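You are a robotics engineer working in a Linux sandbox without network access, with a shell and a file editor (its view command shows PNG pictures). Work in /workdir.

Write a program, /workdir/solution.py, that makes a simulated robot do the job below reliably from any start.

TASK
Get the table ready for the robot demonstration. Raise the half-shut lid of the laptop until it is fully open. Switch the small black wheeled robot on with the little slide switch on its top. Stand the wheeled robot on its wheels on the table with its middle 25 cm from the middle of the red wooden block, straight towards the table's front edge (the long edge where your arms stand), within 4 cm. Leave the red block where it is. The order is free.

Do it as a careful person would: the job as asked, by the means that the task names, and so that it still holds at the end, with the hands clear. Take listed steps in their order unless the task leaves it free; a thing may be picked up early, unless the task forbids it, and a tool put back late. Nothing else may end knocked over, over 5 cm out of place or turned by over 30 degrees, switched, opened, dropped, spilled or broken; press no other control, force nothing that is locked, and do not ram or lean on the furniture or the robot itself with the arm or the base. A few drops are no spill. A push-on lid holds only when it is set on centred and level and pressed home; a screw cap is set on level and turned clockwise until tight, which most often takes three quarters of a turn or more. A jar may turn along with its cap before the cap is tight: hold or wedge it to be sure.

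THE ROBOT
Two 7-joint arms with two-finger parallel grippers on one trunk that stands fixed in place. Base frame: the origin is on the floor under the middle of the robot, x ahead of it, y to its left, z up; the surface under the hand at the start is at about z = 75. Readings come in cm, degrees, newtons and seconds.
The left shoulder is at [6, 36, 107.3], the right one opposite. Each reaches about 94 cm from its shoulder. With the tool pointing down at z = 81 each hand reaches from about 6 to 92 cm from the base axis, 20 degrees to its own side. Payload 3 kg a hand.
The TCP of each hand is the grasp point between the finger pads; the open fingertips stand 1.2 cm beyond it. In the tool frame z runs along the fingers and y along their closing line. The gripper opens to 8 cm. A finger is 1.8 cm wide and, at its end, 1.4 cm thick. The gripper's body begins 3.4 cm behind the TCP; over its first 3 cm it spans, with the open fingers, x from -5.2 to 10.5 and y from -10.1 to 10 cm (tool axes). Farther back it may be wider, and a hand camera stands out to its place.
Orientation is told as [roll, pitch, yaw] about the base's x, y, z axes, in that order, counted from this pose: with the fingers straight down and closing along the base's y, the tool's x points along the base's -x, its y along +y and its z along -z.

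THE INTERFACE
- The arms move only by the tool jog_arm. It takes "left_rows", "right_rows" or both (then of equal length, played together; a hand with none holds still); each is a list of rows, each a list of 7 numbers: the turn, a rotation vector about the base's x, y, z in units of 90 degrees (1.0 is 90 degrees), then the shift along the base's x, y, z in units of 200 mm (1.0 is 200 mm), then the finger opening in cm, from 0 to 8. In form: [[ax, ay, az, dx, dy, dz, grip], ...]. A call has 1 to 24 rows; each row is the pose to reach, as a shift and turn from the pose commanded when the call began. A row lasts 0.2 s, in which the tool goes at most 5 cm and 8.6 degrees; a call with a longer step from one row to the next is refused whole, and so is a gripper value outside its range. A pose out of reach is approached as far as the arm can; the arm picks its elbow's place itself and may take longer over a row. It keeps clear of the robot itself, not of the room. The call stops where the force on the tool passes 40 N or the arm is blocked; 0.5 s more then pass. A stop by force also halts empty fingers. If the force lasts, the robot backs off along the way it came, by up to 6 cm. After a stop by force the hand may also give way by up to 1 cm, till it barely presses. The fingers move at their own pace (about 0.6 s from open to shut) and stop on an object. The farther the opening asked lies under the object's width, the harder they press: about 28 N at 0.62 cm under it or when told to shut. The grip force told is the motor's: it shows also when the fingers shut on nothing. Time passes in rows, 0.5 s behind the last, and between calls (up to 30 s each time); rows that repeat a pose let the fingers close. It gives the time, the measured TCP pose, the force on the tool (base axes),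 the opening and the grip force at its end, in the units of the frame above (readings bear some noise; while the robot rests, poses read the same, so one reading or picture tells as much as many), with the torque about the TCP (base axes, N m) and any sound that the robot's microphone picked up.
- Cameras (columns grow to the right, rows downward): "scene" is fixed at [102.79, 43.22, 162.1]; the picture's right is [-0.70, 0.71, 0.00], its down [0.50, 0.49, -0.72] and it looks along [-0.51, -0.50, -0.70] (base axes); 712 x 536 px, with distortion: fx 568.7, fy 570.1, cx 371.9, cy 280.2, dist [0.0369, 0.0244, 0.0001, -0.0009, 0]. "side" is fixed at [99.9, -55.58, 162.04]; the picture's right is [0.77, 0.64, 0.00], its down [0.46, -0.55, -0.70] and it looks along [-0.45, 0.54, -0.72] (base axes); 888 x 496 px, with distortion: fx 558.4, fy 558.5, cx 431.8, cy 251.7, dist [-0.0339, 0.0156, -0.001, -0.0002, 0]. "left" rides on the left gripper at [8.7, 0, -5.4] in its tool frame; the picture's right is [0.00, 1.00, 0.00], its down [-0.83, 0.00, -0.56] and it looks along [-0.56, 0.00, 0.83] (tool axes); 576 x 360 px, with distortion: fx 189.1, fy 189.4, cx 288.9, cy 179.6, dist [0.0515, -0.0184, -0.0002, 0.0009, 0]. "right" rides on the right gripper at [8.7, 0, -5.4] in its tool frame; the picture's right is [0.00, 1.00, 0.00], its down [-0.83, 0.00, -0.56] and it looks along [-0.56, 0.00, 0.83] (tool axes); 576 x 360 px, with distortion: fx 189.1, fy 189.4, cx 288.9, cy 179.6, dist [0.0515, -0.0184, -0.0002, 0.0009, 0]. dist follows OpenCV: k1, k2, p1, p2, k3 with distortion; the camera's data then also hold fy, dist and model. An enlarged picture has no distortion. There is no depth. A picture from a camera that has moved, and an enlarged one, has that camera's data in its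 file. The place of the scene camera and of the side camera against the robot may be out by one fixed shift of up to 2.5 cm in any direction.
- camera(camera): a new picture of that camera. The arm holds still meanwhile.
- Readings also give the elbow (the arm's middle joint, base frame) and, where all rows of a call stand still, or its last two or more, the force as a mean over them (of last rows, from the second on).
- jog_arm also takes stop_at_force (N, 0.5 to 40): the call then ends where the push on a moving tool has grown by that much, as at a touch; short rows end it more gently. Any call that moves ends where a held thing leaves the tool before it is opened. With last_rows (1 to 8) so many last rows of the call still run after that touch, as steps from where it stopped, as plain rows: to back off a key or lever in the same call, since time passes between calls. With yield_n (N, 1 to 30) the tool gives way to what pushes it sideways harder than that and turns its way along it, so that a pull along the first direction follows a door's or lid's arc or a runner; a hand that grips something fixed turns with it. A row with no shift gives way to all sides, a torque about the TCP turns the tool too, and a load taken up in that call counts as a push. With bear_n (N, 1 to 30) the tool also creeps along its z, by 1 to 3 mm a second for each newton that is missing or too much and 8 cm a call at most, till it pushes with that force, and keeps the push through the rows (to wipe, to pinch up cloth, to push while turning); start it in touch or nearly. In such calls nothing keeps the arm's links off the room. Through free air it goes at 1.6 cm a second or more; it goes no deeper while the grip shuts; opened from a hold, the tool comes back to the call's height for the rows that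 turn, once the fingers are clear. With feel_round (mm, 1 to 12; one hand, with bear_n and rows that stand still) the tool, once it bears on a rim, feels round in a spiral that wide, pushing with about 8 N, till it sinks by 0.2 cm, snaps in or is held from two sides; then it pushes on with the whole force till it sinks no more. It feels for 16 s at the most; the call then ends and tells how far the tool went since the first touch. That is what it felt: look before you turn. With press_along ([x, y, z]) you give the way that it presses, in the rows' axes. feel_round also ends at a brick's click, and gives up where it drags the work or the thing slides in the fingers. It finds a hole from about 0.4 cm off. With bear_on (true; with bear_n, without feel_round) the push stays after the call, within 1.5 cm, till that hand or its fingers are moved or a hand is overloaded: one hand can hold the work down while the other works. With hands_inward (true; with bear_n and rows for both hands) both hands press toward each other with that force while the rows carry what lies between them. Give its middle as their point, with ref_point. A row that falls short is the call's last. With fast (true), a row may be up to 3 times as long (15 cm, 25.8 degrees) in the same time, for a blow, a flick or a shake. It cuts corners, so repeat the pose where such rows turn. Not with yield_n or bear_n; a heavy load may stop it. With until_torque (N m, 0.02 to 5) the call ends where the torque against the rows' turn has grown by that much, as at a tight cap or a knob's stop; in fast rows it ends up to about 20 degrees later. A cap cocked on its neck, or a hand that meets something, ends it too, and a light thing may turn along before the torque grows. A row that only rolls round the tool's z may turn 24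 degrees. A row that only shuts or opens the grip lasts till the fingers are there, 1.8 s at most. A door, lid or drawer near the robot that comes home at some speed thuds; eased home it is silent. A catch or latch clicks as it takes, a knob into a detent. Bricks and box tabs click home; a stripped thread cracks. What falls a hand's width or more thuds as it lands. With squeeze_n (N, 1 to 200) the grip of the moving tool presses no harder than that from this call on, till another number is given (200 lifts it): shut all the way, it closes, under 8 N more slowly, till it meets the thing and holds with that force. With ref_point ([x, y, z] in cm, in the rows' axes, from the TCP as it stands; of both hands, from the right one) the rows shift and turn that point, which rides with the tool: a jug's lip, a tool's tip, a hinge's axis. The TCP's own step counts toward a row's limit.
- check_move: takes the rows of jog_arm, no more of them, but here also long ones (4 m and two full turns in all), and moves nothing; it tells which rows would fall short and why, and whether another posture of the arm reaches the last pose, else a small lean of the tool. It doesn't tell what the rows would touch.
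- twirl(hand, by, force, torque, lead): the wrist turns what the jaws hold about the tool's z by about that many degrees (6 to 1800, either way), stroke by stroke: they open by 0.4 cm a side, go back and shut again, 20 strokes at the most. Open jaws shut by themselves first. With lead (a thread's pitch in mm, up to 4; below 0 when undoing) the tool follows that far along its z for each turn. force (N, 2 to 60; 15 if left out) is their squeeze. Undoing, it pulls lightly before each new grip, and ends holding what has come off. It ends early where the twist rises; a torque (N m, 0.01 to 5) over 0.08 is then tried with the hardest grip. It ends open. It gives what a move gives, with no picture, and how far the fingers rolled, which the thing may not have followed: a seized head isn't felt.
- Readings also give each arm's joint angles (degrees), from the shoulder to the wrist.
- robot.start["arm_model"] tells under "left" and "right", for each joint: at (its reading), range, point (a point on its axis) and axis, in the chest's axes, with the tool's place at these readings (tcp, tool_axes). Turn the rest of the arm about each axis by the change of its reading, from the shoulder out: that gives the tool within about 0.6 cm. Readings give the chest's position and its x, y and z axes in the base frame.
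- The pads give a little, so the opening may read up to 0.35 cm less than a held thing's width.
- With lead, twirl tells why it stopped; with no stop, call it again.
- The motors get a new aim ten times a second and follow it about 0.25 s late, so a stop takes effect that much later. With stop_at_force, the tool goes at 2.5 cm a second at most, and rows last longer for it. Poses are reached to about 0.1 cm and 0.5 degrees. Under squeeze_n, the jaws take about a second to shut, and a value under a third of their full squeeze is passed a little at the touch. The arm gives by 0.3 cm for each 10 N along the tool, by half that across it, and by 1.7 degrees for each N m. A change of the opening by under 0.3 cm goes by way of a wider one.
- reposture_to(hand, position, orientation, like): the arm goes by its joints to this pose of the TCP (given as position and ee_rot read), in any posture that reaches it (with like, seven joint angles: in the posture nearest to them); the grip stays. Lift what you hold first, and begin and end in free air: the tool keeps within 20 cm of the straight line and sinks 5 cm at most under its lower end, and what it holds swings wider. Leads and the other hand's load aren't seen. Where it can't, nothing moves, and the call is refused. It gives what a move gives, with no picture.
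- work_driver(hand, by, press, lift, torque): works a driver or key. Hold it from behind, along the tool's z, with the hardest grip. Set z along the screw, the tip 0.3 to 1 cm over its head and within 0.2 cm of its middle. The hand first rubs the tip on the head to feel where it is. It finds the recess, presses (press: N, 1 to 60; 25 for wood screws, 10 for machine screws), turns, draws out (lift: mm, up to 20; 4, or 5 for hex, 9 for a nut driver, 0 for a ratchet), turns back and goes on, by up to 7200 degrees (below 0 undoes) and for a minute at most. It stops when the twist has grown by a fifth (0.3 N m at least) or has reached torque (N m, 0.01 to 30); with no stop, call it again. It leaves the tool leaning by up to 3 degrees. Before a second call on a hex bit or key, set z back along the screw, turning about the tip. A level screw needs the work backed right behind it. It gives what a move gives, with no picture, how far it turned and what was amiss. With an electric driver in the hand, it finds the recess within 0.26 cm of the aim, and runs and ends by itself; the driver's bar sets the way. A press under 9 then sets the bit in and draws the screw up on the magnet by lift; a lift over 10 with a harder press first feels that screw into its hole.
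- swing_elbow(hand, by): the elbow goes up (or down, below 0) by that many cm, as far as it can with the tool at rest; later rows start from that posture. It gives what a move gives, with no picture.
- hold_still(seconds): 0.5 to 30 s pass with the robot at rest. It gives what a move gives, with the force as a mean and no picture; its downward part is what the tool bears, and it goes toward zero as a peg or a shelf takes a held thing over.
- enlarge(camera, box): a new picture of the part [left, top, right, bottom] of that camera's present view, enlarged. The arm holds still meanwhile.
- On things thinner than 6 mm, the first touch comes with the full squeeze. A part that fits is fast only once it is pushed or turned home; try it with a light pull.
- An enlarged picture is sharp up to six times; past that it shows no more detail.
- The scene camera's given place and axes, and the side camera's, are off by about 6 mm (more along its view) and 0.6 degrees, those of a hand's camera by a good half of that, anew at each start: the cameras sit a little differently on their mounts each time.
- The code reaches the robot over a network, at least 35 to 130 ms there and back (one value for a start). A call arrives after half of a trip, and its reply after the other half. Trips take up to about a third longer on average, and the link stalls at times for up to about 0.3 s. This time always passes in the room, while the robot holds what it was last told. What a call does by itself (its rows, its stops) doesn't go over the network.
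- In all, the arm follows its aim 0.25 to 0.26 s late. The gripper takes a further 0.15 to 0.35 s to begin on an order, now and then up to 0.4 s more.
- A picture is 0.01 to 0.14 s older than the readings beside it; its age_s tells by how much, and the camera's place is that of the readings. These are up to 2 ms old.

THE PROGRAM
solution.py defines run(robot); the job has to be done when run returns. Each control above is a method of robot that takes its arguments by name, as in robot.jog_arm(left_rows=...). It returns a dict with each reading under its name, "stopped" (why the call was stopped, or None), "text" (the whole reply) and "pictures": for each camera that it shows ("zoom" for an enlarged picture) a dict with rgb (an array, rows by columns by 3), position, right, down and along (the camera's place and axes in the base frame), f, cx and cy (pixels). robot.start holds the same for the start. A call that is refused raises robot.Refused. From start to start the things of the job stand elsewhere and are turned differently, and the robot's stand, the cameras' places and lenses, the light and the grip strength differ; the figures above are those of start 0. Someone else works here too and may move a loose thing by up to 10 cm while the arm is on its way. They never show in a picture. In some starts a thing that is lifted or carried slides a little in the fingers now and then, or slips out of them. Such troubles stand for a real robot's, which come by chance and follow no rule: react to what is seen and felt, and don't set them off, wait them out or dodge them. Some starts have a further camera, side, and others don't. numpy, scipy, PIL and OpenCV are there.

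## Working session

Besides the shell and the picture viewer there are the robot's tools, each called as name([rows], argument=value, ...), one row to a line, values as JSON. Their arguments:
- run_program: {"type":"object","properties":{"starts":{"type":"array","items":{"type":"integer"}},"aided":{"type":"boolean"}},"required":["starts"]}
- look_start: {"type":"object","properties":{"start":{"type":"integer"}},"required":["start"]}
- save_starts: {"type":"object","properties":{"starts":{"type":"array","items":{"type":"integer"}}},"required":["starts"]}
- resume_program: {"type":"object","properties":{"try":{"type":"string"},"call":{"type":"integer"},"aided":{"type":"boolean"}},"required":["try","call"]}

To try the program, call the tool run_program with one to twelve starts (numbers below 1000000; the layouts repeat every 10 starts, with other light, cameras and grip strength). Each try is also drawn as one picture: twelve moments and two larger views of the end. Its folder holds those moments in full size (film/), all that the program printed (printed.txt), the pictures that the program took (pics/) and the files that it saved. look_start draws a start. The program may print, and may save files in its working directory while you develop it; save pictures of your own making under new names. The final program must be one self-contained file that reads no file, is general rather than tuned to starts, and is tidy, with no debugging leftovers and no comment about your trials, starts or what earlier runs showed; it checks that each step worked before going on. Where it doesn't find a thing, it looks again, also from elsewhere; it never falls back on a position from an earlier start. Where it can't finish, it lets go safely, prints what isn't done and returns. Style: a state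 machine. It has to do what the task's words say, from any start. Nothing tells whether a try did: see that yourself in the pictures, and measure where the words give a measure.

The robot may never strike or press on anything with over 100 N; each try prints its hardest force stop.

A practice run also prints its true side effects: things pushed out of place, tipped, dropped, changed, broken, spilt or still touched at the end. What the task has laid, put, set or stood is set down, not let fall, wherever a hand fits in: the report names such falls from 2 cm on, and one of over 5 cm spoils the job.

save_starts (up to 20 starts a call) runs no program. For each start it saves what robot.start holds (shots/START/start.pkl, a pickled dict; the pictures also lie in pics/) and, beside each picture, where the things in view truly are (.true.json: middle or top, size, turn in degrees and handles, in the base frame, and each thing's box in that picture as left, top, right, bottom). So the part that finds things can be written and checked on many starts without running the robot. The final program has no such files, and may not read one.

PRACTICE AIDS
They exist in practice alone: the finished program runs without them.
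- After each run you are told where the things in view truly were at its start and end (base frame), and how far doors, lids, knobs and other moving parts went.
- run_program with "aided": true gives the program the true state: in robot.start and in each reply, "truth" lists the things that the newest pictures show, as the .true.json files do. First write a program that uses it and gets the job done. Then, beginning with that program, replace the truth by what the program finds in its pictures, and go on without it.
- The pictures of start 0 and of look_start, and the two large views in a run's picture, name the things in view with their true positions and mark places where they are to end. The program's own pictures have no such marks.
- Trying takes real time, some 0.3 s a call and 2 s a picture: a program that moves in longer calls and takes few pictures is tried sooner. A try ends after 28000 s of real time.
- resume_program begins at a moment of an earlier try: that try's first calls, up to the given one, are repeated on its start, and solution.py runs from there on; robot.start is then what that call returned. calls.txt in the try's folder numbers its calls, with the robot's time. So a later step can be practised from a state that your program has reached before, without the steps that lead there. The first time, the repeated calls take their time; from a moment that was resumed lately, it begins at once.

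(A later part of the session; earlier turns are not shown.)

```bash
cd /workdir && cat src/f_arm.py src/g_job.py dev/dbg.py
```

```text
# ------------------------------------------------------------------------ arms

FINGERS_DOWN = np.diag([-1.0, 1.0, -1.0])       # the tool's axes at roll, pitch and yaw 0
HALF_TURN = rot('z', 180)
TIP, FINGER_HALF_WIDTH = 1.2, 0.9
CAMERA_AT = np.array([8.7, 0.0, -5.4])
CAMERA_TILT = 34.17
CAMERA_AXES = np.array([[0, 1, 0], [-1, 0, 0], [0, 0, 1]]) @ rot('y', CAMERA_TILT)
HAND_POINTS = np.array([(0.0, 0.0, TIP), *product((-5.2, 0, 5, 10.5), range(-10, 11, 4),
                                                  (-3.4, -7, -11))])
CRUISE_Z = TABLE_Z + 33.0
MAX_ROWS = 24


class Setback(Exception):
    """A step did not go as planned; the arms withdraw and the job takes stock."""


@dataclass(frozen=True)
class Pose:
    """The place of a hand's TCP and its tool axes (as columns)."""
    position: np.ndarray
    axes: np.ndarray

    def back(self, distance):
        return Pose(self.position - distance * self.axes[:, 2], self.axes)

    def shifted(self, shift):
        return Pose(self.position + shift, self.axes)

    def world(self, points):
        return self.position + np.asarray(points) @ self.axes.T


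def pose_with(tool_point, at, axes):
    """The pose that puts a point of the tool at a given place."""
    return Pose(at - axes @ tool_point, axes)


def looking_at(target, distance, heading, tilt, beyond=0.0):
    """The pose whose camera sees 'target' along a line that leans by 'tilt' towards 'heading'.

    The camera aims 'beyond' degrees farther, which keeps a large thing clear of the fingers.
    """
    sight = rot('z', heading) @ rot('y', -tilt) @ -UP
    axes = rot('z', heading) @ rot('y', CAMERA_TILT - tilt - beyond) @ FINGERS_DOWN
    return pose_with(CAMERA_AT, target - distance * sight, axes)


class Arm:
    def __init__(self, robot, name):
        self.robot, self.name = robot, name
        self.side = 1 if name == 'left' else -1
        self.shoulder = np.array([6.0, 36.0 * self.side, 107.3])
        self.rest = Pose(np.array([42.0, 44.0 * self.side, 121.0]), FINGERS_DOWN)
        self.reply = robot.start
        self.grip = 8.0
        self.gauge = RoverGauge()

    # readings

    def reading(self, key):
        return self.reply[f'{self.name}_{key}']

    @property
    def pose(self):
        turn = Rotation.from_euler('xyz', self.reading('ee_rot'), degrees=True)
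        return Pose(np.array(self.reading('position'), float), turn.as_matrix() @ FINGERS_DOWN)

    @property
    def gap(self):
        return self.reading('finger_gap')

    def steady_force(self, seconds=1.0):
        self.reply = self.robot.hold_still(seconds=seconds)
        return np.array(self.reply.get(f'{self.name}_mean force', self.reading('contact_force')))

    def bearing_to(self, point):
        return bearing(point - self.shoulder)

    def picture(self, target=None, half=None):
        """The whole view, or one enlarged to 'half' cm on each side of 'target'."""
        self.steady_force(0.5)
        pose = self.pose
        if half is None:
            picture = self.robot.camera(camera=self.name)['pictures'][self.name]
        else:
            lens = self.robot.start['pictures'][self.name]
            seen = CAMERA_AXES @ ((target - pose.position) @ pose.axes - CAMERA_AT)
            middle = lens['f'] * seen[:2] / seen[2] + [lens['cx'], lens['cy']]
            size = lens['f'] * half / seen[2] * np.array([1.6, 1.0])
            box = np.clip([middle - size, middle + size], 0, np.array(lens['rgb'].shape[1::-1]) - 1)
            reply = self.robot.enlarge(camera=self.name, box=[int(edge) for edge in box.ravel()])
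            picture = reply['pictures']['zoom']
        view = View(picture, self.gauge.mount)
        view.hide_fingers(pose.position, pose.axes)
        return view

    # paths

    def lean_and_heading(self, pose):
        """A pose's turn as a lean of the fingers and a heading within the wrist's range."""
        lean = Rotation.align_vectors([pose.axes[:, 2]], [-UP])[0]
        heading = bearing((lean.inv().as_matrix() @ pose.axes @ FINGERS_DOWN)[:, 0])
        middle = self.bearing_to(pose.position) - 45.0 * self.side
        return np.r_[lean.as_rotvec(degrees=True), middle + wrap(heading - middle)]

    def between(self, poses, step, turn):
        """Poses at most 'step' cm and 'turn' degrees apart, from the present one through 'poses'."""
        path, start = [], self.pose
        for end in poses:
            first, last = self.lean_and_heading(start), self.lean_and_heading(end)
            angle = np.linalg.norm(last[:3] - first[:3]) + abs(last[3] - first[3])
            run = end.position - start.position
            count = int(max(1, np.ceil(np.linalg.norm(run) / step), np.ceil(angle / turn)))
            for share in np.arange(1, count + 1) / count:
                now = first + share * (last - first)
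                lean = Rotation.from_rotvec(now[:3], degrees=True).as_matrix()
                path.append(Pose(start.position + share * run, lean @ rot('z', now[3]) @ FINGERS_DOWN))
            start = end
        return path

    def rows(self, path, turning=True):
        start = self.pose
        rows = []
        for pose in path:
            turn = Rotation.from_matrix(pose.axes @ start.axes.T).as_rotvec(degrees=True) * turning
            rows.append([*map(float, turn / 90), *map(float, (pose.position - start.position) / 20),
                         float(self.grip)])
        return {f'{self.name}_rows': rows}

    def flight(self, pose):
        """The corners of a way to 'pose' that passes over all that stands on the table."""
        start = self.pose
        height = max(CRUISE_Z, min(start.position[2], pose.position[2]))
        corners = [end.shifted(max(0.0, height - end.position[2]) * UP) for end in (start, pose)]
        return [*corners, pose]

    def reaches(self, poses):
        """Whether the hand can fly to the first pose and go on through the others."""
        path = self.between([*self.flight(poses[0]), *poses[1:]], 60.0, 60.0)
        try:
            reply = self.robot.check_move(**self.rows(path))
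        except self.robot.Refused:
            return False
        return 'every row is in reach' in reply['text']

    # moves

    def follow(self, poses, step=4.0, turning=True, **guards):
        """Go through the poses at 'step' cm a row; False where a touch or a limit ended the move."""
        path = self.between(poses, step, 7.5)
        for first in range(0, len(path), MAX_ROWS):
            part = path[first:first + MAX_ROWS]
            self.reply = self.robot.jog_arm(**self.rows(part, turning), **guards)
            if self.reply['stopped'] or np.linalg.norm(self.pose.position - part[-1].position) > 1.5:
                return False
        return True

    def slide(self, position, step, **guards):
        """Go straight to a place and leave the hand's turn as it is."""
        return self.follow([Pose(position, self.pose.axes)], step, turning=False, **guards)

    def fly(self, pose, grip=8.0):
        if np.linalg.norm(pose.position - self.pose.position) < 0.5 and grip == self.grip \
                and np.allclose(pose.axes, self.pose.axes, atol=0.02):
            return
        self.grip = grip
        if not self.follow(self.flight(pose)):
            raise Setback(f'the {self.name} hand was held up on its way')

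    def set_grip(self, grip, rows=4, **options):
        self.grip = grip
        self.reply = self.robot.jog_arm(**self.rows([self.pose] * rows), **options)

    def withdraw(self, distance=8.0):
        """Back away along the fingers, slowly at first."""
        start = self.pose
        self.slide(start.back(min(2.0, distance)).position, 0.4)
        if distance > 2.0:
            self.slide(start.back(distance).position, 2.0)


# ------------------------------------------------------------------------ how things are handled

LID_STOP = 130.0            # where the lid meets its stop
LID_OPEN = 126.0            # from this angle on it counts as fully open
PUSH_RADIUS, ENTRY_RADIUS, ENTRY_GAP = 21.7, 26.5, 1.8

GRASP_TIPS = np.array([0.6, 0.3, 8.0])          # fingertips beside the boards, clear of the wires
GRASP_AXES = rot('y', -18) @ HALF_TURN @ FINGERS_DOWN
GRASP_OPEN, GRASP_SHUT, GRASP_WIDTHS = 6.9, 4.95, (5.3, 6.3)
CARRY_HEIGHT, CARRY_STRETCH, ROVER_WEIGHT = 1.0, 3.0, 4.4
GOAL_TOLERANCE = 2.0

# The rover rolls away from a plain push, so the switch is pinched: one finger's corner stands
# behind the knob while the other bears against the socket at the board's end.
PINCH_AXES = rot('z', 8) @ rot('y', 5) @ rot('x', 20) @ rot('z', 90) @ FINGERS_DOWN
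PINCH_CORNER = np.array([-0.68, -1.8, 9.68])
PINCH_OPEN, PINCH_SHUT, PINCH_RELEASE = 6.1, 4.1, 5.7
PINCH_RETRIES = np.array([(0, 0, 0), (0, 0.1, -0.1), (-0.15, -0.1, 0.1), (-0.1, 0, -0.2)])
STAND_OFF = 8.0


def lid_push(laptop, along, pitch, camera_up):
    """The shut fingers' poses: the way in under the lid's edge, and the arc up to its stop."""
    axes = laptop.place.axes @ rot('y', pitch - 90) @ FINGERS_DOWN
    edge = np.array([-FINGER_HALF_WIDTH, 0.0, TIP])
    if camera_up:
        axes, edge = axes @ HALF_TURN, HALF_TURN @ edge

    def at(angle, radius=PUSH_RADIUS, gap=0.0):
        return pose_with(edge, laptop.lid_point(radius, along, LID_FACE - gap, angle), axes)

    entry = at(laptop.angle, ENTRY_RADIUS, ENTRY_GAP)
    way_in = [entry.back(STAND_OFF), entry, at(laptop.angle, gap=ENTRY_GAP)]
    return way_in, {angle: at(angle) for angle in np.arange(LID_STOP + 3, laptop.angle - 3, -2.5)[::-1]}


def grasp_pose(rover, flipped):
    axes = rover.axes @ GRASP_AXES @ (HALF_TURN if flipped else np.eye(3))
    return pose_with(np.array([0.0, 0.0, TIP]), rover.world(GRASP_TIPS), axes)


def pinch_pose(rover, flipped, nudge):
    corner = np.array([-FINGER_HALF_WIDTH, PINCH_OPEN / 2, TIP])
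    pose = pose_with(corner, rover.world(PINCH_CORNER + nudge), rover.axes @ PINCH_AXES)
    return Pose(pose.position, pose.axes @ HALF_TURN) if flipped else pose


# ------------------------------------------------------------------------ the state machine

class Job:
    """Each state is a method that gives the next state."""

    TRIES = {'survey': 5, 'look_at_laptop': 8, 'raise_lid': 4, 'look_at_rover': 30,
             'look_at_block': 14, 'pick_up': 10, 'switch_on': 8, 'inspect': 4}

    def __init__(self, robot):
        self.robot = robot
        self.arms = [Arm(robot, 'left'), Arm(robot, 'right')]
        self.arm = None                 # the arm at work; the other one rests
        self.tries = dict.fromkeys(self.TRIES, 0)
        self.front_edge = None
        self.block = None
        self.laptop_spot = self.laptop = None
        self.rover_spots, self.rover = [], None
        self.switched_on = False
        self.fresh = set()              # the things seen since they last may have moved
        self.lid_waits = False          # the rover is in the way of the hand that raises the lid
        self.inspected = False
        self.load = None                # while the rover is held: its carry's data

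    def run(self):
        state = self.survey
        while state is not None:
            name = state.__name__
            if name in self.tries:
                self.tries[name] += 1
            try:
                state = state()
            except (Setback, self.robot.Refused) as setback:
                print(f'{name}: {setback}')
                state = None if name == 'finish' else self.recover

    def may(self, *names):
        return all(self.tries[name] < self.TRIES[name] for name in names)

    # what is known

    def goal(self):
        """Where the rover's middle belongs, kept far enough from the edge for it to stand."""
        point, outward = self.front_edge
        goal = self.block + GOAL_DISTANCE * outward
        return goal - outward * np.clip((goal - point) @ outward + ROVER_RADIUS - 0.5, 0.0, None)

    def lid_is_open(self):
        return self.laptop is not None and self.laptop.angle >= LID_OPEN

    def rover_is_placed(self):
        return (self.rover is not None and self.block is not None
                and flat_distance(self.rover.origin, self.goal()) <= GOAL_TOLERANCE)

    def is_clear(self, poses, but=None):
        """Whether the hand keeps off the things on the table, save the one it is to touch."""
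        points = np.concatenate([pose.world(HAND_POINTS) for pose in poses])
        columns = []
        if self.block is not None:
            columns.append((self.block, BLOCK_RADIUS, BLOCK_HEIGHT))
        if but != 'rover':
            for rover in [self.rover] if self.rover else self.rover_spots[:1]:
                columns += [(rover.origin, ROVER_RADIUS, BOARD_HEIGHT + 1.5),
                            (rover.origin, 3.0, ROVER_HEIGHT)]
        for middle, radius, height in columns:
            beside = np.linalg.norm(points[:, :2] - middle[:2], axis=1) > radius + 1.5
            if not np.all(beside | (points[:, 2] > TABLE_Z + height + 1.0)):
                return False
        return but == 'laptop' or self.laptop is None or not self.laptop.meets(points, 2.5)

    # shared moves

    def use(self, arm):
        if arm is not self.arm:
            for other in self.arms:
                if other is not arm:
                    other.fly(other.rest)
            self.arm = arm
        return arm

    def arms_by_distance(self, *points):
        return sorted(self.arms, key=lambda arm: max(flat_distance(arm.shoulder, p) for p in points))

    def looks(self, target, ways, wanted, half=None, beyond=0.0):
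        """Pictures by the arm at work, in the first of the ways that are clear and in reach.

        A way is a distance, a heading (counted outwards from the arm's own) and a tilt.
        """
        arm, views = self.arm, []
        for distance, heading, tilt in ways:
            pose = looking_at(target, distance, arm.bearing_to(target) + arm.side * heading, tilt, beyond)
            if len(views) < wanted and self.is_clear([pose]) and arm.reaches([pose]):
                arm.fly(pose)
                views.append(arm.picture(target, half))
        return views

    def come_up_to(self, pose, grip):
        """Go to the stand-off of a pose at the rover, with a last look at it on the way."""
        arm, top = self.arm, self.rover.world(BOARD_HEIGHT * UP)
        heading = arm.bearing_to(top) - arm.lean_and_heading(pose)[3]
        views = self.looks(top, [(21, -arm.side * heading, tilt) for tilt in (14, 24, 4, 34)], 1, 6.0)
        rover = arm.gauge.measure(views, self.rover) if views else None
        self.fresh.discard('rover')
        if rover is None or flat_distance(rover.origin, self.rover.origin) > 0.3:
            raise Setback('the wheeled robot is not where it was seen')
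        arm.grip = grip
        if not arm.follow([pose.back(STAND_OFF)], 2.0):
            raise Setback('the hand was held up above the wheeled robot')

    def close_in(self, pose):
        """From the stand-off down to 'pose', correcting the servo's error on the way."""
< truncated lines 342-423 >
...use(arm).reaches(poses):
                break
        else:
            self.lid_waits = True
            raise Setback('no clear way to the lid')
        self.inspected = False
        self.fresh.discard('laptop')
        arm.fly(way_in[0])
        seen, support = fit_laptop([arm.picture()], self.laptop)
        moved = np.linalg.norm(seen.outline()[0] - self.laptop.outline()[0], axis=1).max()
        if support < GOOD_SUPPORT / 2 or moved > 2.0:
            raise Setback('the laptop is not where it was seen')
        arm.set_grip(0.0, squeeze_n=200)
        if not (arm.follow(way_in[1:2], 0.5, stop_at_force=4.0)
                and arm.follow(way_in[2:], 0.4, stop_at_force=3.0)):
            raise Setback('the fingers met something on their way under the lid')
        if not arm.follow([pose for angle, pose in arc.items() if angle < LID_STOP - 12], 1.0,
                          turning=False, stop_at_force=9.0):
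            raise Setback('the lid does not give way')
        angle = LID_STOP - 12
        for _ in range(3):          # ease it home until its stop is felt
            ended = arm.follow([pose for a, pose in arc.items() if a > angle], 0.2, turning=False,
                               stop_at_force=2.5)
            angle = self.laptop.angle_of(arm.pose.world([0, 0, TIP]))
            if ended or angle > LID_STOP - 3:
                break
        self.laptop = replace(self.laptop, angle=angle)
        arm.withdraw()
        return self.decide

    def look_at_block(self):
        self.use(self.carrier())
        views = self.looks(self.block, [(36, 0, 10), (36, -60, 10), (38, 0, 30), (42, 0, 45)], 1)
        self.block = find_block(views) if views else None
        if self.block is None:
            raise Setback('the red block is not where it was expected')
        self.fresh.add('block')
        return self.decide

    def carrier(self):
        """The arm that is nearest to both the rover and its goal."""
        points = [rover.origin for rover in ([self.rover] if self.rover else self.rover_spots[:1])]
        if self.block is not None:
            points.append(self.goal())
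        if self.arm is not None and self.arm.gauge.settled and self.rover_is_placed():
            return self.arm
        return self.arms_by_distance(*points)[self.tries['pick_up'] > 0 and self.other_hand]

    other_hand = False

    def look_at_rover(self):
        """Find the rover from above, then measure it and the camera's mount from several sides."""
        arm = self.use(self.carrier())
        spot, self.rover = self.rover or self.rover_spots[0], None
        from_above = [(28, -100, 5), (28, -40, 8), (30, 0, 20), (32, 0, 34)]
        for _ in range(3):
            views = self.looks(spot.world(BOARD_HEIGHT * UP), from_above, 1)
            near = [found for found in (spot_rover(views) if views else [])
                    if flat_distance(found.origin, spot.origin) < 20]
            if not near:
                break
            centred, spot = flat_distance(near[0].origin, spot.origin) < 4, near[0]
            if centred:
                views = [arm.picture(spot.world(BOARD_HEIGHT * UP), 9.0)]
                rough = match_rover(views[0], spot, 3.0)
                self.rover = rough and self.measure_rover(views, rough)
                break
        if self.rover is None:
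            self.rover_spots = [spot] if near and self.tries['look_at_rover'] % 3 else self.rover_spots[1:]
            raise Setback('the wheeled robot could not be made out')
        self.rover_spots = []
        self.switched_on = is_switched_on(views[0], self.rover)
        self.fresh.add('rover')
        return self.decide

    def measure_rover(self, views, rough):
        gauge = self.arm.gauge
        if gauge.settled:
            rover = gauge.measure(views, rough)
            if rover and self.block is not None and is_switched_on(views[0], rover) \
                    and flat_distance(rover.origin, self.goal()) <= GOAL_TOLERANCE:
                return rover            # nothing is left that needs its exact place
        top = rough.world(BOARD_HEIGHT * UP)
        views = views + self.looks(top, [(22, -130, 32), (22, -55, 30), (22, 10, 32), (25, 50, 32)], 2, 6.5)
        views += self.looks(top, [(22, 70, 5), (22, 20, 8), (22, -170, 5), (24, 0, 20)], 1, 6.5)
        return gauge.measure(views, rough) if len(views) > 2 else None

    def route(self, start, goal):
        """The shortest way for the rover that passes the block and the laptop, by one corner at most."""
        point, outward = self.front_edge

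        def is_free(corners):
            points = np.concatenate([np.linspace(a, b, 25) for a, b in zip(corners, corners[1:])])
            points = points[np.linalg.norm(points - start, axis=1) > 3.0]
            room = min(ROVER_RADIUS + BLOCK_RADIUS + 2.0, flat_distance(start, self.block))
            return (np.all(np.linalg.norm(points[:, :2] - self.block[:2], axis=1) >= room)
                    and np.all((points - point) @ outward < 1.0 - ROVER_RADIUS)
                    and not (self.laptop and self.laptop.covers(points, ROVER_RADIUS)))

        middle = (start + goal) / 2
        ways = [[start, goal]] + [[start, middle + [x, y, 0], goal]
                                  for x, y in product(range(-32, 33, 4), repeat=2)]
        ways.sort(key=lambda corners: np.linalg.norm(np.diff(corners, axis=0), axis=1).sum())
        return next(filter(is_free, ways), None)

    def pick_up(self):
        """Grasp the rover by the sides of its boards and lift it just off the table."""
        arm, rover = self.arm, self.rover
        way = self.route(rover.origin, np.r_[self.goal()[:2], rover.z])
        if way is None:
            self.fresh.discard('block')
            raise Setback('no free way for the wheeled robot')
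        for turn, flipped in product((0, 45, -45, 90, -90), (False, True)):
            stops = [grasp_pose(Place(*corner, rover.yaw + turn), flipped) for corner in way[1:]]
            grasp = grasp_pose(rover, flipped)
            poses = [grasp.back(STAND_OFF), grasp, *stops, stops[-1].back(STAND_OFF)]
            if self.is_clear(poses, but='rover') and arm.reaches(poses):
                break
        else:
            self.other_hand = not self.other_hand
            self.fresh.discard('rover')
            raise Setback(f'the {arm.name} hand cannot carry the wheeled robot')
        self.inspected = False
        self.come_up_to(grasp, GRASP_OPEN)
        empty = arm.steady_force()
        if not self.close_in(grasp):
            raise Setback('the fingers met something on their way round the wheeled robot')
        self.load = Load(stops, arm.pose.position[2], empty[2], 0.0)
        arm.set_grip(GRASP_SHUT, rows=6, squeeze_n=200)
        self.load.gap = arm.gap
        if not GRASP_WIDTHS[0] < arm.gap < GRASP_WIDTHS[1]:
            raise Setback(f'the fingers shut to {arm.gap} cm, not on the boards')
        arm.slide(arm.pose.position + CARRY_HEIGHT * UP, 0.2)
        return self.carry

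    def carry(self):
        """One stretch of the way, after making sure that the rover is still held."""
        arm, load = self.arm, self.load
        if not load.is_held(arm):
            raise Setback('the wheeled robot has slipped in the fingers')
        if flat_distance(arm.pose.position, load.stops[0].position) < 0.4:
            if len(load.stops) == 1:
                return self.set_down
            load.stops.pop(0)
        stop = Pose(np.r_[load.stops[0].position[:2], load.floor + CARRY_HEIGHT], load.stops[0].axes)
        stretch = arm.between([stop], CARRY_STRETCH, 20.0)[0]
        turning = not np.allclose(stop.axes, arm.pose.axes, atol=0.04)
        stretch = Pose(np.r_[stretch.position[:2], stop.position[2]], stretch.axes)
        if not arm.follow([stretch], 0.5, turning, stop_at_force=6.0):
            raise Setback(f'the carry was stopped: {arm.reply["stopped"]}')
        return self.carry

    def set_down(self):
        self.let_go()
        self.arm.withdraw()
        return self.decide

    def let_go(self):
        """Lower what is held until the table bears it, then open the fingers."""
        arm, load, self.load = self.arm, self.load, None
        self.rover = replace(self.rover, **dict(zip('xy', arm.pose.position)))
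        touches = 0
        for _ in range(12):
            height = arm.pose.position[2] - load.floor
            if height < -0.4 or touches > (0 if height < 0.25 else 1) or not load.is_held(arm):
                break
            lower = arm.pose.position - max(0.15, height - 0.15) * UP
            touches += not arm.slide(lower, 0.06, stop_at_force=3.0)
        arm.set_grip(GRASP_OPEN, rows=5)

    def switch_on(self):
        """Pinch the knob over to its far end."""
        arm = self.arm
        nudge = PINCH_RETRIES[(self.tries['switch_on'] - 1) % len(PINCH_RETRIES)]
        for flipped in (True, False):
            pinch = pinch_pose(self.rover, flipped, nudge)
            poses = [pinch.back(STAND_OFF), pinch]
            if self.is_clear(poses, but='rover') and arm.reaches(poses):
                break
        else:
            self.other_hand = not self.other_hand
            self.fresh.discard('rover')
            raise Setback(f'the {arm.name} hand cannot get at the switch')
        self.inspected = False
        self.come_up_to(pinch, PINCH_OPEN)
        self.close_in(pinch)
        if np.linalg.norm(arm.pose.position - pinch.position) > 0.4:
            raise Setback('the fingers met something on their way to the switch')
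        arm.set_grip(PINCH_SHUT, rows=8, squeeze_n=5)
        arm.set_grip(PINCH_RELEASE)
        arm.withdraw()
        return self.decide

    def inspect(self):
        """Look at everything once more, as others may have moved things meanwhile."""
        self.fresh.clear()
        self.inspected = True
        return self.decide

    def recover(self):
        """Put down what is held and back the working hand out of where it is."""
        arm = self.arm
        if self.load is not None:
            self.let_go()
        if arm is not None and arm.pose.position[2] < CRUISE_Z - 12:
            arm.withdraw()
        return self.decide

    def finish(self):
        undone = [text for text, done in (
            ('the lid is not known to be fully open', self.lid_is_open()),
            ('the wheeled robot is not known to be switched on', self.switched_on),
            ('the wheeled robot is not known to stand at its place', self.rover_is_placed()
             and flat_distance(self.goal(), self.block) > GOAL_DISTANCE - GOAL_TOLERANCE)) if not done]
        print('Not done: ' + '; '.join(undone) + '.' if undone else 'The table is ready.')
        for arm in self.arms:
            arm.fly(arm.rest)
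        return None


@dataclass
class Load:
    stops: list             # the hand's poses along the rest of the way
    floor: float            # the hand's height with the rover on the table
    empty_force: float      # the upward force that the empty hand reads
    gap: float

    def is_held(self, arm):
        """Whether the fingers are still as wide as they gripped, and bear the rover's weight."""
        weight = self.empty_force - arm.steady_force(0.6)[2]
        return abs(arm.gap - self.gap) < 0.25 and weight > 0.4 * ROVER_WEIGHT


def run(robot):
    Job(robot).run()


import pickle as _pk, time as _t
np.set_printoptions(suppress=True,precision=2,linewidth=200)
_log=open('trace.txt','w')
def LOG(*a): print(*a,file=_log,flush=True)
class Spy:
    def __init__(s,r): s.r=r; s.start=r.start; s.Refused=r.Refused; s.n=0; s.clock=0; s.job=None
    def __getattr__(s,name):
        def f(**kw):
            s.n+=1
            o=getattr(s.r,name)(**kw); s.clock=o.get('clock',s.clock)
            h='left' if 'left_rows' in kw else 'right' if 'right_rows' in kw else (s.job.arm.name if s.job.arm else 'left')
            if name=='check_move':
                if 'every row is in reach' not in o['text']: LOG('   ',s.n,'check',h,len(kw[h+'_rows']),o['text'][:260].replace('\n',' | '))
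            elif name in('jog_arm','hold_still'):
                ex={k:v for k,v in kw.items() if 'rows' not in k}
                LOG('   ',s.n,s.clock,name[:3],h[0],len(kw.get(h+'_rows',[])),ex or '',o[h+'_position'],o[h+'_ee_rot'],'F',o.get(h+'_mean force',o[h+'_contact_force']),'gap',o[h+'_finger_gap'],o[h+'_gripper_force'],('STOP '+o['stopped'][:90]) if o['stopped'] else '',*[l for l in o['text'].split('\n') if 'heard' in l or 'out of reach' in l])
            else:
                for k,p in o['pictures'].items(): _pk.dump(p,open(f'p{s.n:03d}.pkl','wb'))
                LOG('   ',s.n,name,kw, *[(t['name'],t['centre'],t.get('yaw'),t.get('tilt'),t.get('now')) for t in o.get('truth',[]) if t['name'] in('wheeled robot','robot power switch','laptop lid','obstacle block')])
            return o
        return f
def _wrap(name):
    f=getattr(Job,name)
    def g(self):
        if name!='decide': LOG('==',name,self.robot.n)
        try: return f(self)
        except Setback as e: LOG('!! ',e); raise
        finally:
            if name=='look_at_laptop' and self.laptop: LOG('  -> laptop',self.laptop.place.origin,round(self.laptop.place.yaw,1),round(self.laptop.angle,1))
            if name=='look_at_block': LOG('  -> block',self.block)
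            if name=='look_at_rover' and self.rover: LOG('  -> rover',self.rover.origin,round(self.rover.yaw,2),self.switched_on,self.arm.gauge.mount)
            if name=='survey': LOG('  -> ',self.front_edge,self.block,self.laptop_spot,self.rover_spots)
    g.__name__=name; setattr(Job,name,g)
for _n in 'survey look_at_laptop raise_lid look_at_block look_at_rover pick_up set_down switch_on inspect recover finish'.split(): _wrap(_n)
_clear=Job.is_clear
def _ic(self,poses,but=None):
    r=_clear(self,poses,but)
    if not r: LOG('    not clear',[i for i,p in enumerate(poses) if not _clear(self,[p],but)])
    return r
Job.is_clear=_ic
_sg=Arm.set_grip
def _sg2(self,grip,rows=4,**o):
    J=self.robot.job
    if grip==PINCH_SHUT:
        c=[J.rover.local(self.pose.world(np.array([-0.9*k,3.05*k,1.2]))) for k in(1,-1)]; LOG('  -> corner',min(c,key=lambda p:p[0]))
    if grip==GRASP_SHUT: LOG('  -> tips',J.rover.local(self.pose.world([0,0,1.2])))
    return _sg(self,grip,rows,**o)
Arm.set_grip=_sg2
_fl=fit_laptop; _FL=[]
def fit_laptop(v,l):
    r=_fl(v,l); _FL.append((round(float(r[1]),1),round(r[0].angle),round(r[0].place.yaw)))
    if len(v)==1: LOG('  -> confirm',_FL.pop(),np.linalg.norm(r[0].outline()[0]-l.outline()[0],axis=1).max())
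    elif len(_FL)==24: LOG('  -> fits',sorted(set(_FL))[::-1][:5]); _FL.clear()
    return r
_ms=RoverGauge.measure
def _ms2(self,views,place):
    r=_ms(self,views,place); LOG('  -> measure',len(views),r and (place.local(r.origin),round(r.yaw-place.yaw,2)),[len(find_landmarks(v,r or place,.5)) for v in views]); return r
RoverGauge.measure=_ms2
def run(robot):
    s=Spy(robot); s.job=Job(s); s.job.run()
```

```bash
cd /workdir && sed -n '/def close_in/,/def look_at_block/p' src/g_job.py
```

```text
    def close_in(self, pose):
        """From the stand-off down to 'pose', correcting the servo's error on the way."""
        arm = self.arm
        guard = {'stop_at_force': 3.0}
        return (arm.follow([pose.back(4.5)], 1.0) and arm.follow([pose.back(3.0)], 0.4, **guard)
                and arm.slide(pose.back(1.0).position, 0.25, **guard)
                and arm.slide(pose.position, 0.12, **guard))

    # states

    def decide(self):
        """Choose the next step from what is known."""
        lid_to_do = not self.lid_is_open() and self.may('raise_lid')
        if 'laptop' not in self.fresh and self.may('look_at_laptop'):
            if self.laptop_spot is not None:
                return self.look_at_laptop
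            if self.may('survey'):
                return self.survey
        lid_ready = lid_to_do and 'laptop' in self.fresh
        if lid_ready and not self.lid_waits:
            return self.raise_lid
        for thing, known, look in (('block', self.block is not None, self.look_at_block),
                                   ('rover', self.rover or self.rover_spots, self.look_at_rover)):
            if thing not in self.fresh and self.may(look.__name__):
                if known:
                    return look
                if self.may('survey'):
                    return self.survey
        if 'rover' in self.fresh:
            if 'block' in self.fresh and not self.rover_is_placed() and self.may('pick_up'):
                return self.pick_up
            if not self.switched_on and self.may('switch_on'):
                return self.switch_on
        if lid_ready:
            return self.raise_lid
        return self.inspect if not self.inspected and self.may('inspect') else self.finish

    def survey(self):
        """Look over the table with both hands, from another place each time."""
        x, y, z = [(52, 25, 121), (60, 45, 122), (40, 16, 124), (68, 22, 120),
                   (45, 60, 121)][self.tries['survey'] - 1]
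        views = []
        for arm in sorted(self.arms, key=lambda arm: arm.side * arm.pose.position[1]):
            arm.fly(Pose(np.array([x, arm.side * y, z], float), FINGERS_DOWN))
        for arm in self.arms:
            views.append(arm.picture())
            arm.fly(Pose(arm.pose.position, rot('y', 30) @ FINGERS_DOWN))
            views.append(arm.picture())
        self.arm = None
        self.front_edge = self.front_edge or find_front_edge(views)
        if self.front_edge is None:
            return self.survey if self.may('survey') else self.finish
        if self.block is None:
            self.block = find_block(views)
        if self.laptop_spot is None:
            self.laptop_spot = spot_laptop(views, self.front_edge)
        if self.rover is None:
            self.rover_spots = spot_rover(views)
        return self.decide

    def look_at_laptop(self):
        spot = self.laptop_spot
        self.use(self.arms_by_distance(spot.origin)[0])
        ways = [(52, -8, 33), (52, 35, 33), (52, -35, 38), (55, 15, 45), (50, 10, 20)]
        if self.laptop is None and self.tries['look_at_laptop'] > 1:
            ways.reverse()
        middle = spot.origin if self.laptop is None else self.laptop.outline()[0].mean(axis=0)
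        views = self.looks(np.r_[middle[:2], TABLE_Z + 7], ways, 2, half=29, beyond=16)
        self.laptop = find_laptop(views, spot) if views else None
        if self.laptop is None:
            self.laptop_spot = None
            raise Setback('the laptop is not where it was expected')
        self.laptop_spot = replace(self.laptop.place, **dict(zip('xy', self.laptop.middle())))
        self.fresh.add('laptop')
        return self.decide

    def raise_lid(self):
        """Slip the shut fingers under the lid's edge and push it round to its stop."""
        arms = self.arms_by_distance(self.laptop.middle())
        for arm, along, pitch, camera_up in product(arms, (-11, 0, 11, -6, 6, -14, 14), (42, 52, 30),
                                                    (True, False)):
            way_in, arc = lid_push(self.laptop, along, pitch, camera_up)
            poses = way_in + list(arc.values())[::-6][::-1]
            if self.is_clear(poses, but='laptop') and self.use(arm).reaches(poses):
                break
        else:
            self.lid_waits = True
            raise Setback('no clear way to the lid')
        self.inspected = False
        self.fresh.discard('laptop')
        arm.fly(way_in[0])
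        seen, support = fit_laptop([arm.picture()], self.laptop)
        moved = np.linalg.norm(seen.outline()[0] - self.laptop.outline()[0], axis=1).max()
        if support < GOOD_SUPPORT / 2 or moved > 2.0:
            raise Setback('the laptop is not where it was seen')
        arm.set_grip(0.0, squeeze_n=200)
        if not (arm.follow(way_in[1:2], 0.5, stop_at_force=4.0)
                and arm.follow(way_in[2:], 0.4, stop_at_force=3.0)):
            raise Setback('the fingers met something on their way under the lid')
        if not arm.follow([pose for angle, pose in arc.items() if angle < LID_STOP - 12], 1.0,
                          turning=False, stop_at_force=9.0):
            raise Setback('the lid does not give way')
        angle = LID_STOP - 12
        for _ in range(3):          # ease it home until its stop is felt
            ended = arm.follow([pose for a, pose in arc.items() if a > angle], 0.2, turning=False,
                               stop_at_force=2.5)
            angle = self.laptop.angle_of(arm.pose.world([0, 0, TIP]))
            if ended or angle > LID_STOP - 3:
                break
        self.laptop = replace(self.laptop, angle=angle)
        arm.withdraw()
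        return self.decide

    def look_at_block(self):
```

```bash
cd /workdir && cat src/a_head.py src/b_view.py src/c_table.py src/d_laptop.py
```

```text
"""Get the table ready for the robot demonstration.

The program is a state machine: it surveys the table, raises the laptop's lid to its
stop, stands the wheeled robot in front of the red block, slides its power switch on,
and inspects the result.  Everything is found in the pictures of the two hand cameras.
Lengths are in cm, angles in degrees and forces in N; places are in the base frame
unless a thing's own frame is named.
"""
from dataclasses import dataclass, replace
from itertools import product

import cv2
import numpy as np
from scipy.optimize import least_squares
from scipy.spatial.transform import Rotation

TABLE_Z = 75.0
GOAL_DISTANCE = 25.0        # from the block's middle towards the table's front edge
UP = np.array([0.0, 0.0, 1.0])


# ------------------------------------------------------------------------ geometry

def rot(axis, degrees):
    """The matrix of a turn about 'x', 'y' or 'z'."""
    return Rotation.from_euler(axis, degrees, degrees=True).as_matrix()


def wrap(degrees):
    return (degrees + 180.0) % 360.0 - 180.0


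def bearing(vector):
    return float(np.degrees(np.arctan2(vector[1], vector[0])))


def flat_distance(a, b):
    return float(np.hypot(a[0] - b[0], a[1] - b[1]))


@dataclass(frozen=True)
class Place:
    """The own frame of a thing that stands on the table: z counts from the table top."""
    x: float
    y: float
    z: float = TABLE_Z
    yaw: float = 0.0

    @property
    def origin(self):
        return np.array([self.x, self.y, self.z])

    @property
    def axes(self):
        return rot('z', self.yaw)

    def world(self, points):
        return np.asarray(points, float) @ self.axes.T + self.origin

    def local(self, points):
        return (np.asarray(points, float) - self.origin) @ self.axes


# ------------------------------------------------------------------------ pictures

MOUNT_SPREAD = np.array([0.35, 0.35, 0.5, 0.4, 0.4, 0.4])   # how far a camera may sit off
HAND_OUTLINES = [                                           # open fingers and palm, tool frame
    *([(x, side * y, z) for x in (-1.4, 1.4) for y, z in
       ((3.3, 1.6), (6.3, 1.6), (10.5, -3.4), (4.0, -3.4))] for side in (-1, 1)),
    list(product((-5.0, 2.8), (-14.0, 14.0), (-3.4,)))]


class View:
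    """A hand camera's picture.  'mount' is the camera's own shift and turn on its mount."""

    def __init__(self, picture, mount=None):
        self.centre = np.asarray(picture['position'], float)
        self.axes = np.array([picture['right'], picture['down'], picture['along']], float)
        self.focal = np.array([picture['f'], picture.get('fy', picture['f'])], float)
        self.middle = np.array([picture['cx'], picture['cy']], float)
        self.dist = picture.get('dist')
        self.mount = np.zeros(6) if mount is None else mount
        rgb = np.asarray(picture['rgb'], np.float32)
        grey = rgb.mean(axis=2)
        low, high = np.percentile(grey, [70, 92])
        self.tone = rgb / np.median(rgb[(grey >= low) & (grey <= high)], axis=0)  # table: 1
        self.grey = self.tone.mean(axis=2)
        self.free = np.ones(grey.shape, np.float32)      # 0 where the hand hides the room

    def hide_fingers(self, tcp, axes):
        for corners in HAND_OUTLINES:
            pixels = self.project(tcp + np.array(corners) @ axes.T, np.zeros(6))
            cv2.fillConvexPoly(self.free, cv2.convexHull(np.int32(pixels)), 0.0)

    def in_camera(self, points, mount=None):
        mount = self.mount if mount is None else mount
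        turn = Rotation.from_rotvec(mount[3:], degrees=True).as_matrix()
        return ((np.asarray(points, float) - self.centre) @ self.axes.T - mount[:3]) @ turn

    def eye(self):
        return self.centre + self.mount[:3] @ self.axes

    def project(self, points, mount=None):
        """The pixels (column, row) at which points show."""
        seen = self.in_camera(points, mount)
        flat = np.clip(seen[..., :2] / np.maximum(seen[..., 2:], 1e-3), -20.0, 20.0)
        if self.dist is not None:
            k1, k2, p1, p2, k3 = self.dist
            x, y = flat[..., 0], flat[..., 1]
            r2 = np.minimum(x * x + y * y, 3.5)
            swell = 1 + r2 * (k1 + r2 * (k2 + r2 * k3))
            flat = np.stack([x * swell + 2 * p1 * x * y + p2 * (r2 + 2 * x * x),
                             y * swell + 2 * p2 * x * y + p1 * (r2 + 2 * y * y)], axis=-1)
        return flat * self.focal + self.middle

    def sample(self, image, pixels):
        """An image's values at a grid of pixels; NaN where nothing of the room shows."""
        pixels = np.float32(pixels)
        values = cv2.remap(image, pixels, None, cv2.INTER_LINEAR, borderMode=cv2.BORDER_REPLICATE)
        values[cv2.remap(self.free, pixels, None, cv2.INTER_LINEAR) < 0.99] = np.nan
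        return values


MAP_STEP = 0.5
MAP_X, MAP_Y = np.meshgrid(np.arange(5, 125, MAP_STEP), np.arange(-95, 95, MAP_STEP),
                           indexing='ij')


def plan_view(view, image, height):
    """An image laid out on the level plane at a height over the table."""
    plane = np.stack([MAP_X, MAP_Y, np.full_like(MAP_X, TABLE_Z + height)], axis=-1)
    return view.sample(image, view.project(plane))


def mean_of_known(layers):
    layers = np.array(layers)
    count = np.isfinite(layers).sum(axis=0)
    return np.where(count > 0, np.nansum(layers, axis=0) / np.maximum(count, 1), np.nan)


def ramp(image, start, end):
    """0 up to 'start', 1 from 'end' on."""
    return np.float32(np.clip((image - start) / (end - start), 0.0, 1.0))


# ------------------------------------------------------------------------ table and block

BLOCK_HEIGHT = 9.0
BLOCK_RADIUS = 5.0


def find_front_edge(views):
    """The table's edge at the arms: a point on it and the level direction out over it."""
    grey = mean_of_known([plan_view(view, view.grey, 0.0) for view in views])
    rise = np.nan_to_num(grey[4:] - grey[:-4])
    rise[int(45 / MAP_STEP):] = 0.0
    rows, columns = np.nonzero((rise > 0.15) & (np.nan_to_num(grey[4:]) > 0.55))
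    x, y = MAP_X[rows + 2, columns], MAP_Y[rows + 2, columns]
    best_votes, best = 0, None
    for angle in np.arange(-30.0, 30.1, 0.5):
        inward = rot('z', angle)[:, 0]
        votes, steps = np.histogram(x * inward[0] + y * inward[1], np.arange(-50, 100, MAP_STEP))
        votes = np.convolve(votes, np.ones(4), 'same')
        if votes.max() > best_votes:
            best_votes, best = votes.max(), (inward * steps[votes.argmax()], -inward)
    long_enough = best_votes * MAP_STEP / 4 > 40.0
    return best if long_enough else None


def find_block(views):
    """The middle of the red block, or None."""
    layers = []
    for view in views:
        red, green = view.tone[..., 0], view.tone[..., 1]
        redness = ramp(red, 0.22, 0.35) * (1 - ramp(green / np.maximum(red, 0.05), 0.4, 0.5))
        layers.append(plan_view(view, redness, BLOCK_HEIGHT / 2))
    redness = mean_of_known(layers)
    count, labels, stats, _ = cv2.connectedComponentsWithStats(np.uint8(redness > 0.2))
    weights = [np.nansum(redness[labels == i]) for i in range(1, count)]
    if not weights or not 25 < max(weights) * MAP_STEP ** 2 < 250:
        return None
    blob = np.uint8(labels == 1 + np.argmax(weights))
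    if np.isnan(redness[cv2.dilate(blob, np.ones((3, 3))) > 0]).any():
        return None                                     # partly hidden
    weight = np.nan_to_num(redness) * blob
    return np.array([np.average(MAP_X, weights=weight), np.average(MAP_Y, weights=weight),
                     TABLE_Z + BLOCK_HEIGHT / 2])


def spot_rover(views):
    """Places where a small black thing stands free on the table, the likeliest first."""
    dark = mean_of_known([plan_view(view, 1 - ramp(view.grey, 0.12, 0.5), 6.0) for view in views])
    dark = np.float32(np.nan_to_num(dark, nan=0.5))
    radius = np.hypot(*np.mgrid[-24:25, -24:25]) * MAP_STEP
    core, ring = np.float32(radius < 4.5), np.float32((radius > 9) & (radius < 12))
    score = cv2.filter2D(dark, -1, core / core.sum() - ring / ring.sum())
    spots = []
    while len(spots) < 3 and score.max() > 0.45:
        peak = np.unravel_index(score.argmax(), score.shape)
        spots.append(Place(MAP_X[peak], MAP_Y[peak]))
        score[np.hypot(MAP_X - MAP_X[peak], MAP_Y - MAP_Y[peak]) < 12] = 0.0
    return spots


# ------------------------------------------------------------------------ laptop

# The laptop's frame lies under the middle of the hinge; its x runs from the front to the hinge.
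HINGE_HEIGHT = 0.9
BASE_FRONT, BASE_BACK, BASE_TOP, HALF_WIDTH = -23.55, 0.55, 1.2, 17.4
LID_LENGTH, LID_FACE, LID_MIDDLE = 23.5, 0.4, 0.8     # face and middle: their offset from the hinge
EDGE_POINTS, GOOD_SUPPORT = 14, 10


@dataclass(frozen=True)
class Laptop:
    place: Place
    angle: float

    def lid_point(self, radius, along, offset, angle=None):
        """A point of the lid; 'offset' counts towards the lid's back."""
        turn = rot('y', self.angle if angle is None else angle)
        return self.place.world(turn @ [-radius, along, offset] + HINGE_HEIGHT * UP)

    def lid(self):
        return np.array([self.lid_point(radius, side * HALF_WIDTH, LID_MIDDLE) for radius, side in
                         ((0, 1), (LID_LENGTH, 1), (LID_LENGTH, -1), (0, -1))])

    def base(self):
        return self.place.world([(x, side * HALF_WIDTH, BASE_TOP / 2) for x, side in
                                 ((BASE_BACK, 1), (BASE_FRONT, 1), (BASE_FRONT, -1), (BASE_BACK, -1))])

    def middle(self):
        return self.place.world([BASE_FRONT / 2, 0.0, 5.0])

    def changed(self, step):
        """This laptop after a step in x, y, z, yaw and the lid's angle."""
        place = self.place
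        return Laptop(Place(*(place.origin + step[:3]), place.yaw + step[3]), self.angle + step[4])

    def on_lid(self, points):
        """Points in the lid's own frame: it reaches along -x from the hinge, at z = 0."""
        from_hinge = self.place.local(points) - HINGE_HEIGHT * UP
        return from_hinge @ rot('y', self.angle) - LID_MIDDLE * UP

    def angle_of(self, point):
        """The angle at which the lid's face lies against a point."""
        x, _, z = self.place.local(point) - HINGE_HEIGHT * UP
        return float(np.degrees(np.arctan2(z, -x) - np.arcsin(LID_FACE / np.hypot(x, z))))

    def meets(self, points, margin):
        """Whether any point is within 'margin' of the lid."""
        off_middle = np.abs(self.on_lid(points) + [LID_LENGTH / 2, 0, 0])
        return bool(np.all(off_middle < np.array([LID_LENGTH / 2, HALF_WIDTH, 0]) + margin, axis=1).any())

    def covers(self, points, margin):
        """Whether any point, seen from above, is within 'margin' of the base."""
        off_middle = np.abs(self.place.local(points)[:, :2] - [BASE_FRONT / 2, 0])
        return bool(np.all(off_middle < np.array([-BASE_FRONT / 2, HALF_WIDTH]) + margin, axis=1).any())

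    def hides(self, points, eye):
        """Which points of the outline lie behind the lid (or nearly) as seen from 'eye'."""
        ends, start = self.on_lid(points), self.on_lid(eye)
        share = start[2] / (start[2] - ends[:, 2] + 1e-9)
        hit = start + share[:, None] * (ends - start)
        return ((share > 0) & (share < 0.99) & (np.abs(hit[:, 1]) < HALF_WIDTH + 1)
                & (hit[:, 0] < 1) & (hit[:, 0] > -LID_LENGTH - 1))

    def outline(self):
        """Points along the free edges of the base and of the lid, and the edges' directions."""
        shares = np.linspace(0.08, 0.92, EDGE_POINTS)[:, None]
        edges = [(corners[i], corners[i + 1] - corners[i])
                 for corners in (self.base(), self.lid()) for i in range(3)]
        return (np.concatenate([start + shares * run for start, run in edges]),
                np.repeat([run / np.linalg.norm(run) for _, run in edges], EDGE_POINTS, axis=0))


def spot_laptop(views, front_edge):
    """The middle and turn of the laptop's dark oblong on the table, or None."""
    layers = []
    for view in views:
        red, blue = view.tone[..., 0], view.tone[..., 2]
        plain = ramp((blue + 0.03) / (red + 0.03), 0.35, 0.55)
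        layers.append(plan_view(view, plain * (1 - ramp(view.grey, 0.3, 0.42)), BASE_TOP))
    plan = np.float32(np.nan_to_num(mean_of_known(layers), nan=0.3))
    point, outward = front_edge
    plan[(MAP_X - point[0]) * outward[0] + (MAP_Y - point[1]) * outward[1] > -1.0] = 0.0
    grid = np.stack(np.mgrid[-55:56, -55:56], axis=-1) * MAP_STEP
    best_score, best = 0.5, None
    for yaw in range(0, 180, 4):
        local = np.abs(grid @ rot('z', yaw)[:2, :2])
        beyond = np.maximum(local[..., 0] + BASE_FRONT / 2, local[..., 1] - HALF_WIDTH)
        core, rim = np.float32(beyond < 0), np.float32((beyond > 0.5) & (beyond < 4))
        score = cv2.filter2D(plan, -1, core / core.sum() - rim / rim.sum())
        if score.max() > best_score:
            peak = np.unravel_index(score.argmax(), score.shape)
            best_score, best = score.max(), Place(MAP_X[peak], MAP_Y[peak], yaw=yaw)
    return best


def edge_marks(view, smooth, laptop, mount, reach):
    """Where the picture shows an edge within 'reach' of the points of the laptop's outline.

    Gives those points' numbers, the pixels found, the edges' normals in cm per pixel,
    and which points are in sight at all.
    """
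    points, directions = laptop.outline()
    pixels = view.project(points, mount)
    run = view.project(points + 0.1 * directions, mount) - pixels + 1e-9
    normals = run[:, ::-1] * [1, -1] / np.linalg.norm(run, axis=1, keepdims=True)
    scale = np.maximum(view.in_camera(points, mount)[:, 2:], 1.0) / view.focal[0]
    across = np.linspace(-1, 1, 41)
    lines = pixels[:, None] + (across * (reach / scale + 2))[..., None] * normals[:, None]
    contrast = np.linalg.norm(view.sample(smooth, lines + 1.5 * normals[:, None])
                              - view.sample(smooth, lines - 1.5 * normals[:, None]), axis=2)
    contrast *= 1 - 0.4 * across ** 2
    in_sight = np.isfinite(contrast).all(axis=1) & ~laptop.hides(points, view.centre)
    found = np.flatnonzero(in_sight & (contrast.max(axis=1) > 0.06))
    return found, lines[found, contrast[found].argmax(axis=1)], (normals * scale)[found], in_sight


def fit_laptop(views, laptop):
    """Fit the outline to the edges in one camera's pictures.

    Gives the laptop and its support: how many more points of the outline were met than
    missed, for each picture, on the base or on the lid, whichever is less.
    """
    smooth = [cv2.GaussianBlur(np.sqrt(view.tone), (0, 0), 0.8) for view in views]
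    mount = np.zeros(6)
    for reach in (2.0, 1.2, 0.7, 0.5):
        marks = [edge_marks(view, image, laptop, mount, reach) for view, image in zip(views, smooth)]

        def misses(state):
            points = laptop.changed(state[:5]).outline()[0]
            return np.concatenate([((view.project(points[found], state[5:]) - pixels) * normals).sum(1)
                                   for view, (found, pixels, normals, _) in zip(views, marks)])

        def cost(state):
            height = laptop.place.z + state[2] - TABLE_Z
            return np.r_[misses(state), 0.3 * state[5:] / MOUNT_SPREAD, height, 0.01 * state[:5]]

        state = least_squares(cost, np.r_[np.zeros(5), mount], loss='soft_l1', f_scale=0.2,
                              ftol=1e-3).x
        met = np.concatenate([mark[0] for mark in marks])[np.abs(misses(state)) < 0.4]
        laptop, mount = laptop.changed(state[:5]), state[5:]
    votes = 2 * np.bincount(met, minlength=6 * EDGE_POINTS) - sum(mark[3] * 1 for mark in marks)
    return laptop, votes.reshape(2, -1).sum(axis=1).min() / len(views)


def find_laptop(views, spot):
    """The laptop near a spot, whichever side its hinge is on and however open it is, or None."""
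    guesses = []
    for yaw in (spot.yaw, spot.yaw + 180):
        hinge = replace(spot, yaw=yaw).world([-BASE_FRONT / 2, 0, 0])
        guesses += [Laptop(Place(*hinge, wrap(yaw)), angle) for angle in range(20, 140, 10)]
    fits = [fit_laptop(views, guess) for guess in guesses]
    fits = [fit for fit in fits if 12 < fit[0].angle < 150 and fit[1] >= GOOD_SUPPORT]
    return max(fits, key=lambda fit: fit[1])[0] if fits else None
```

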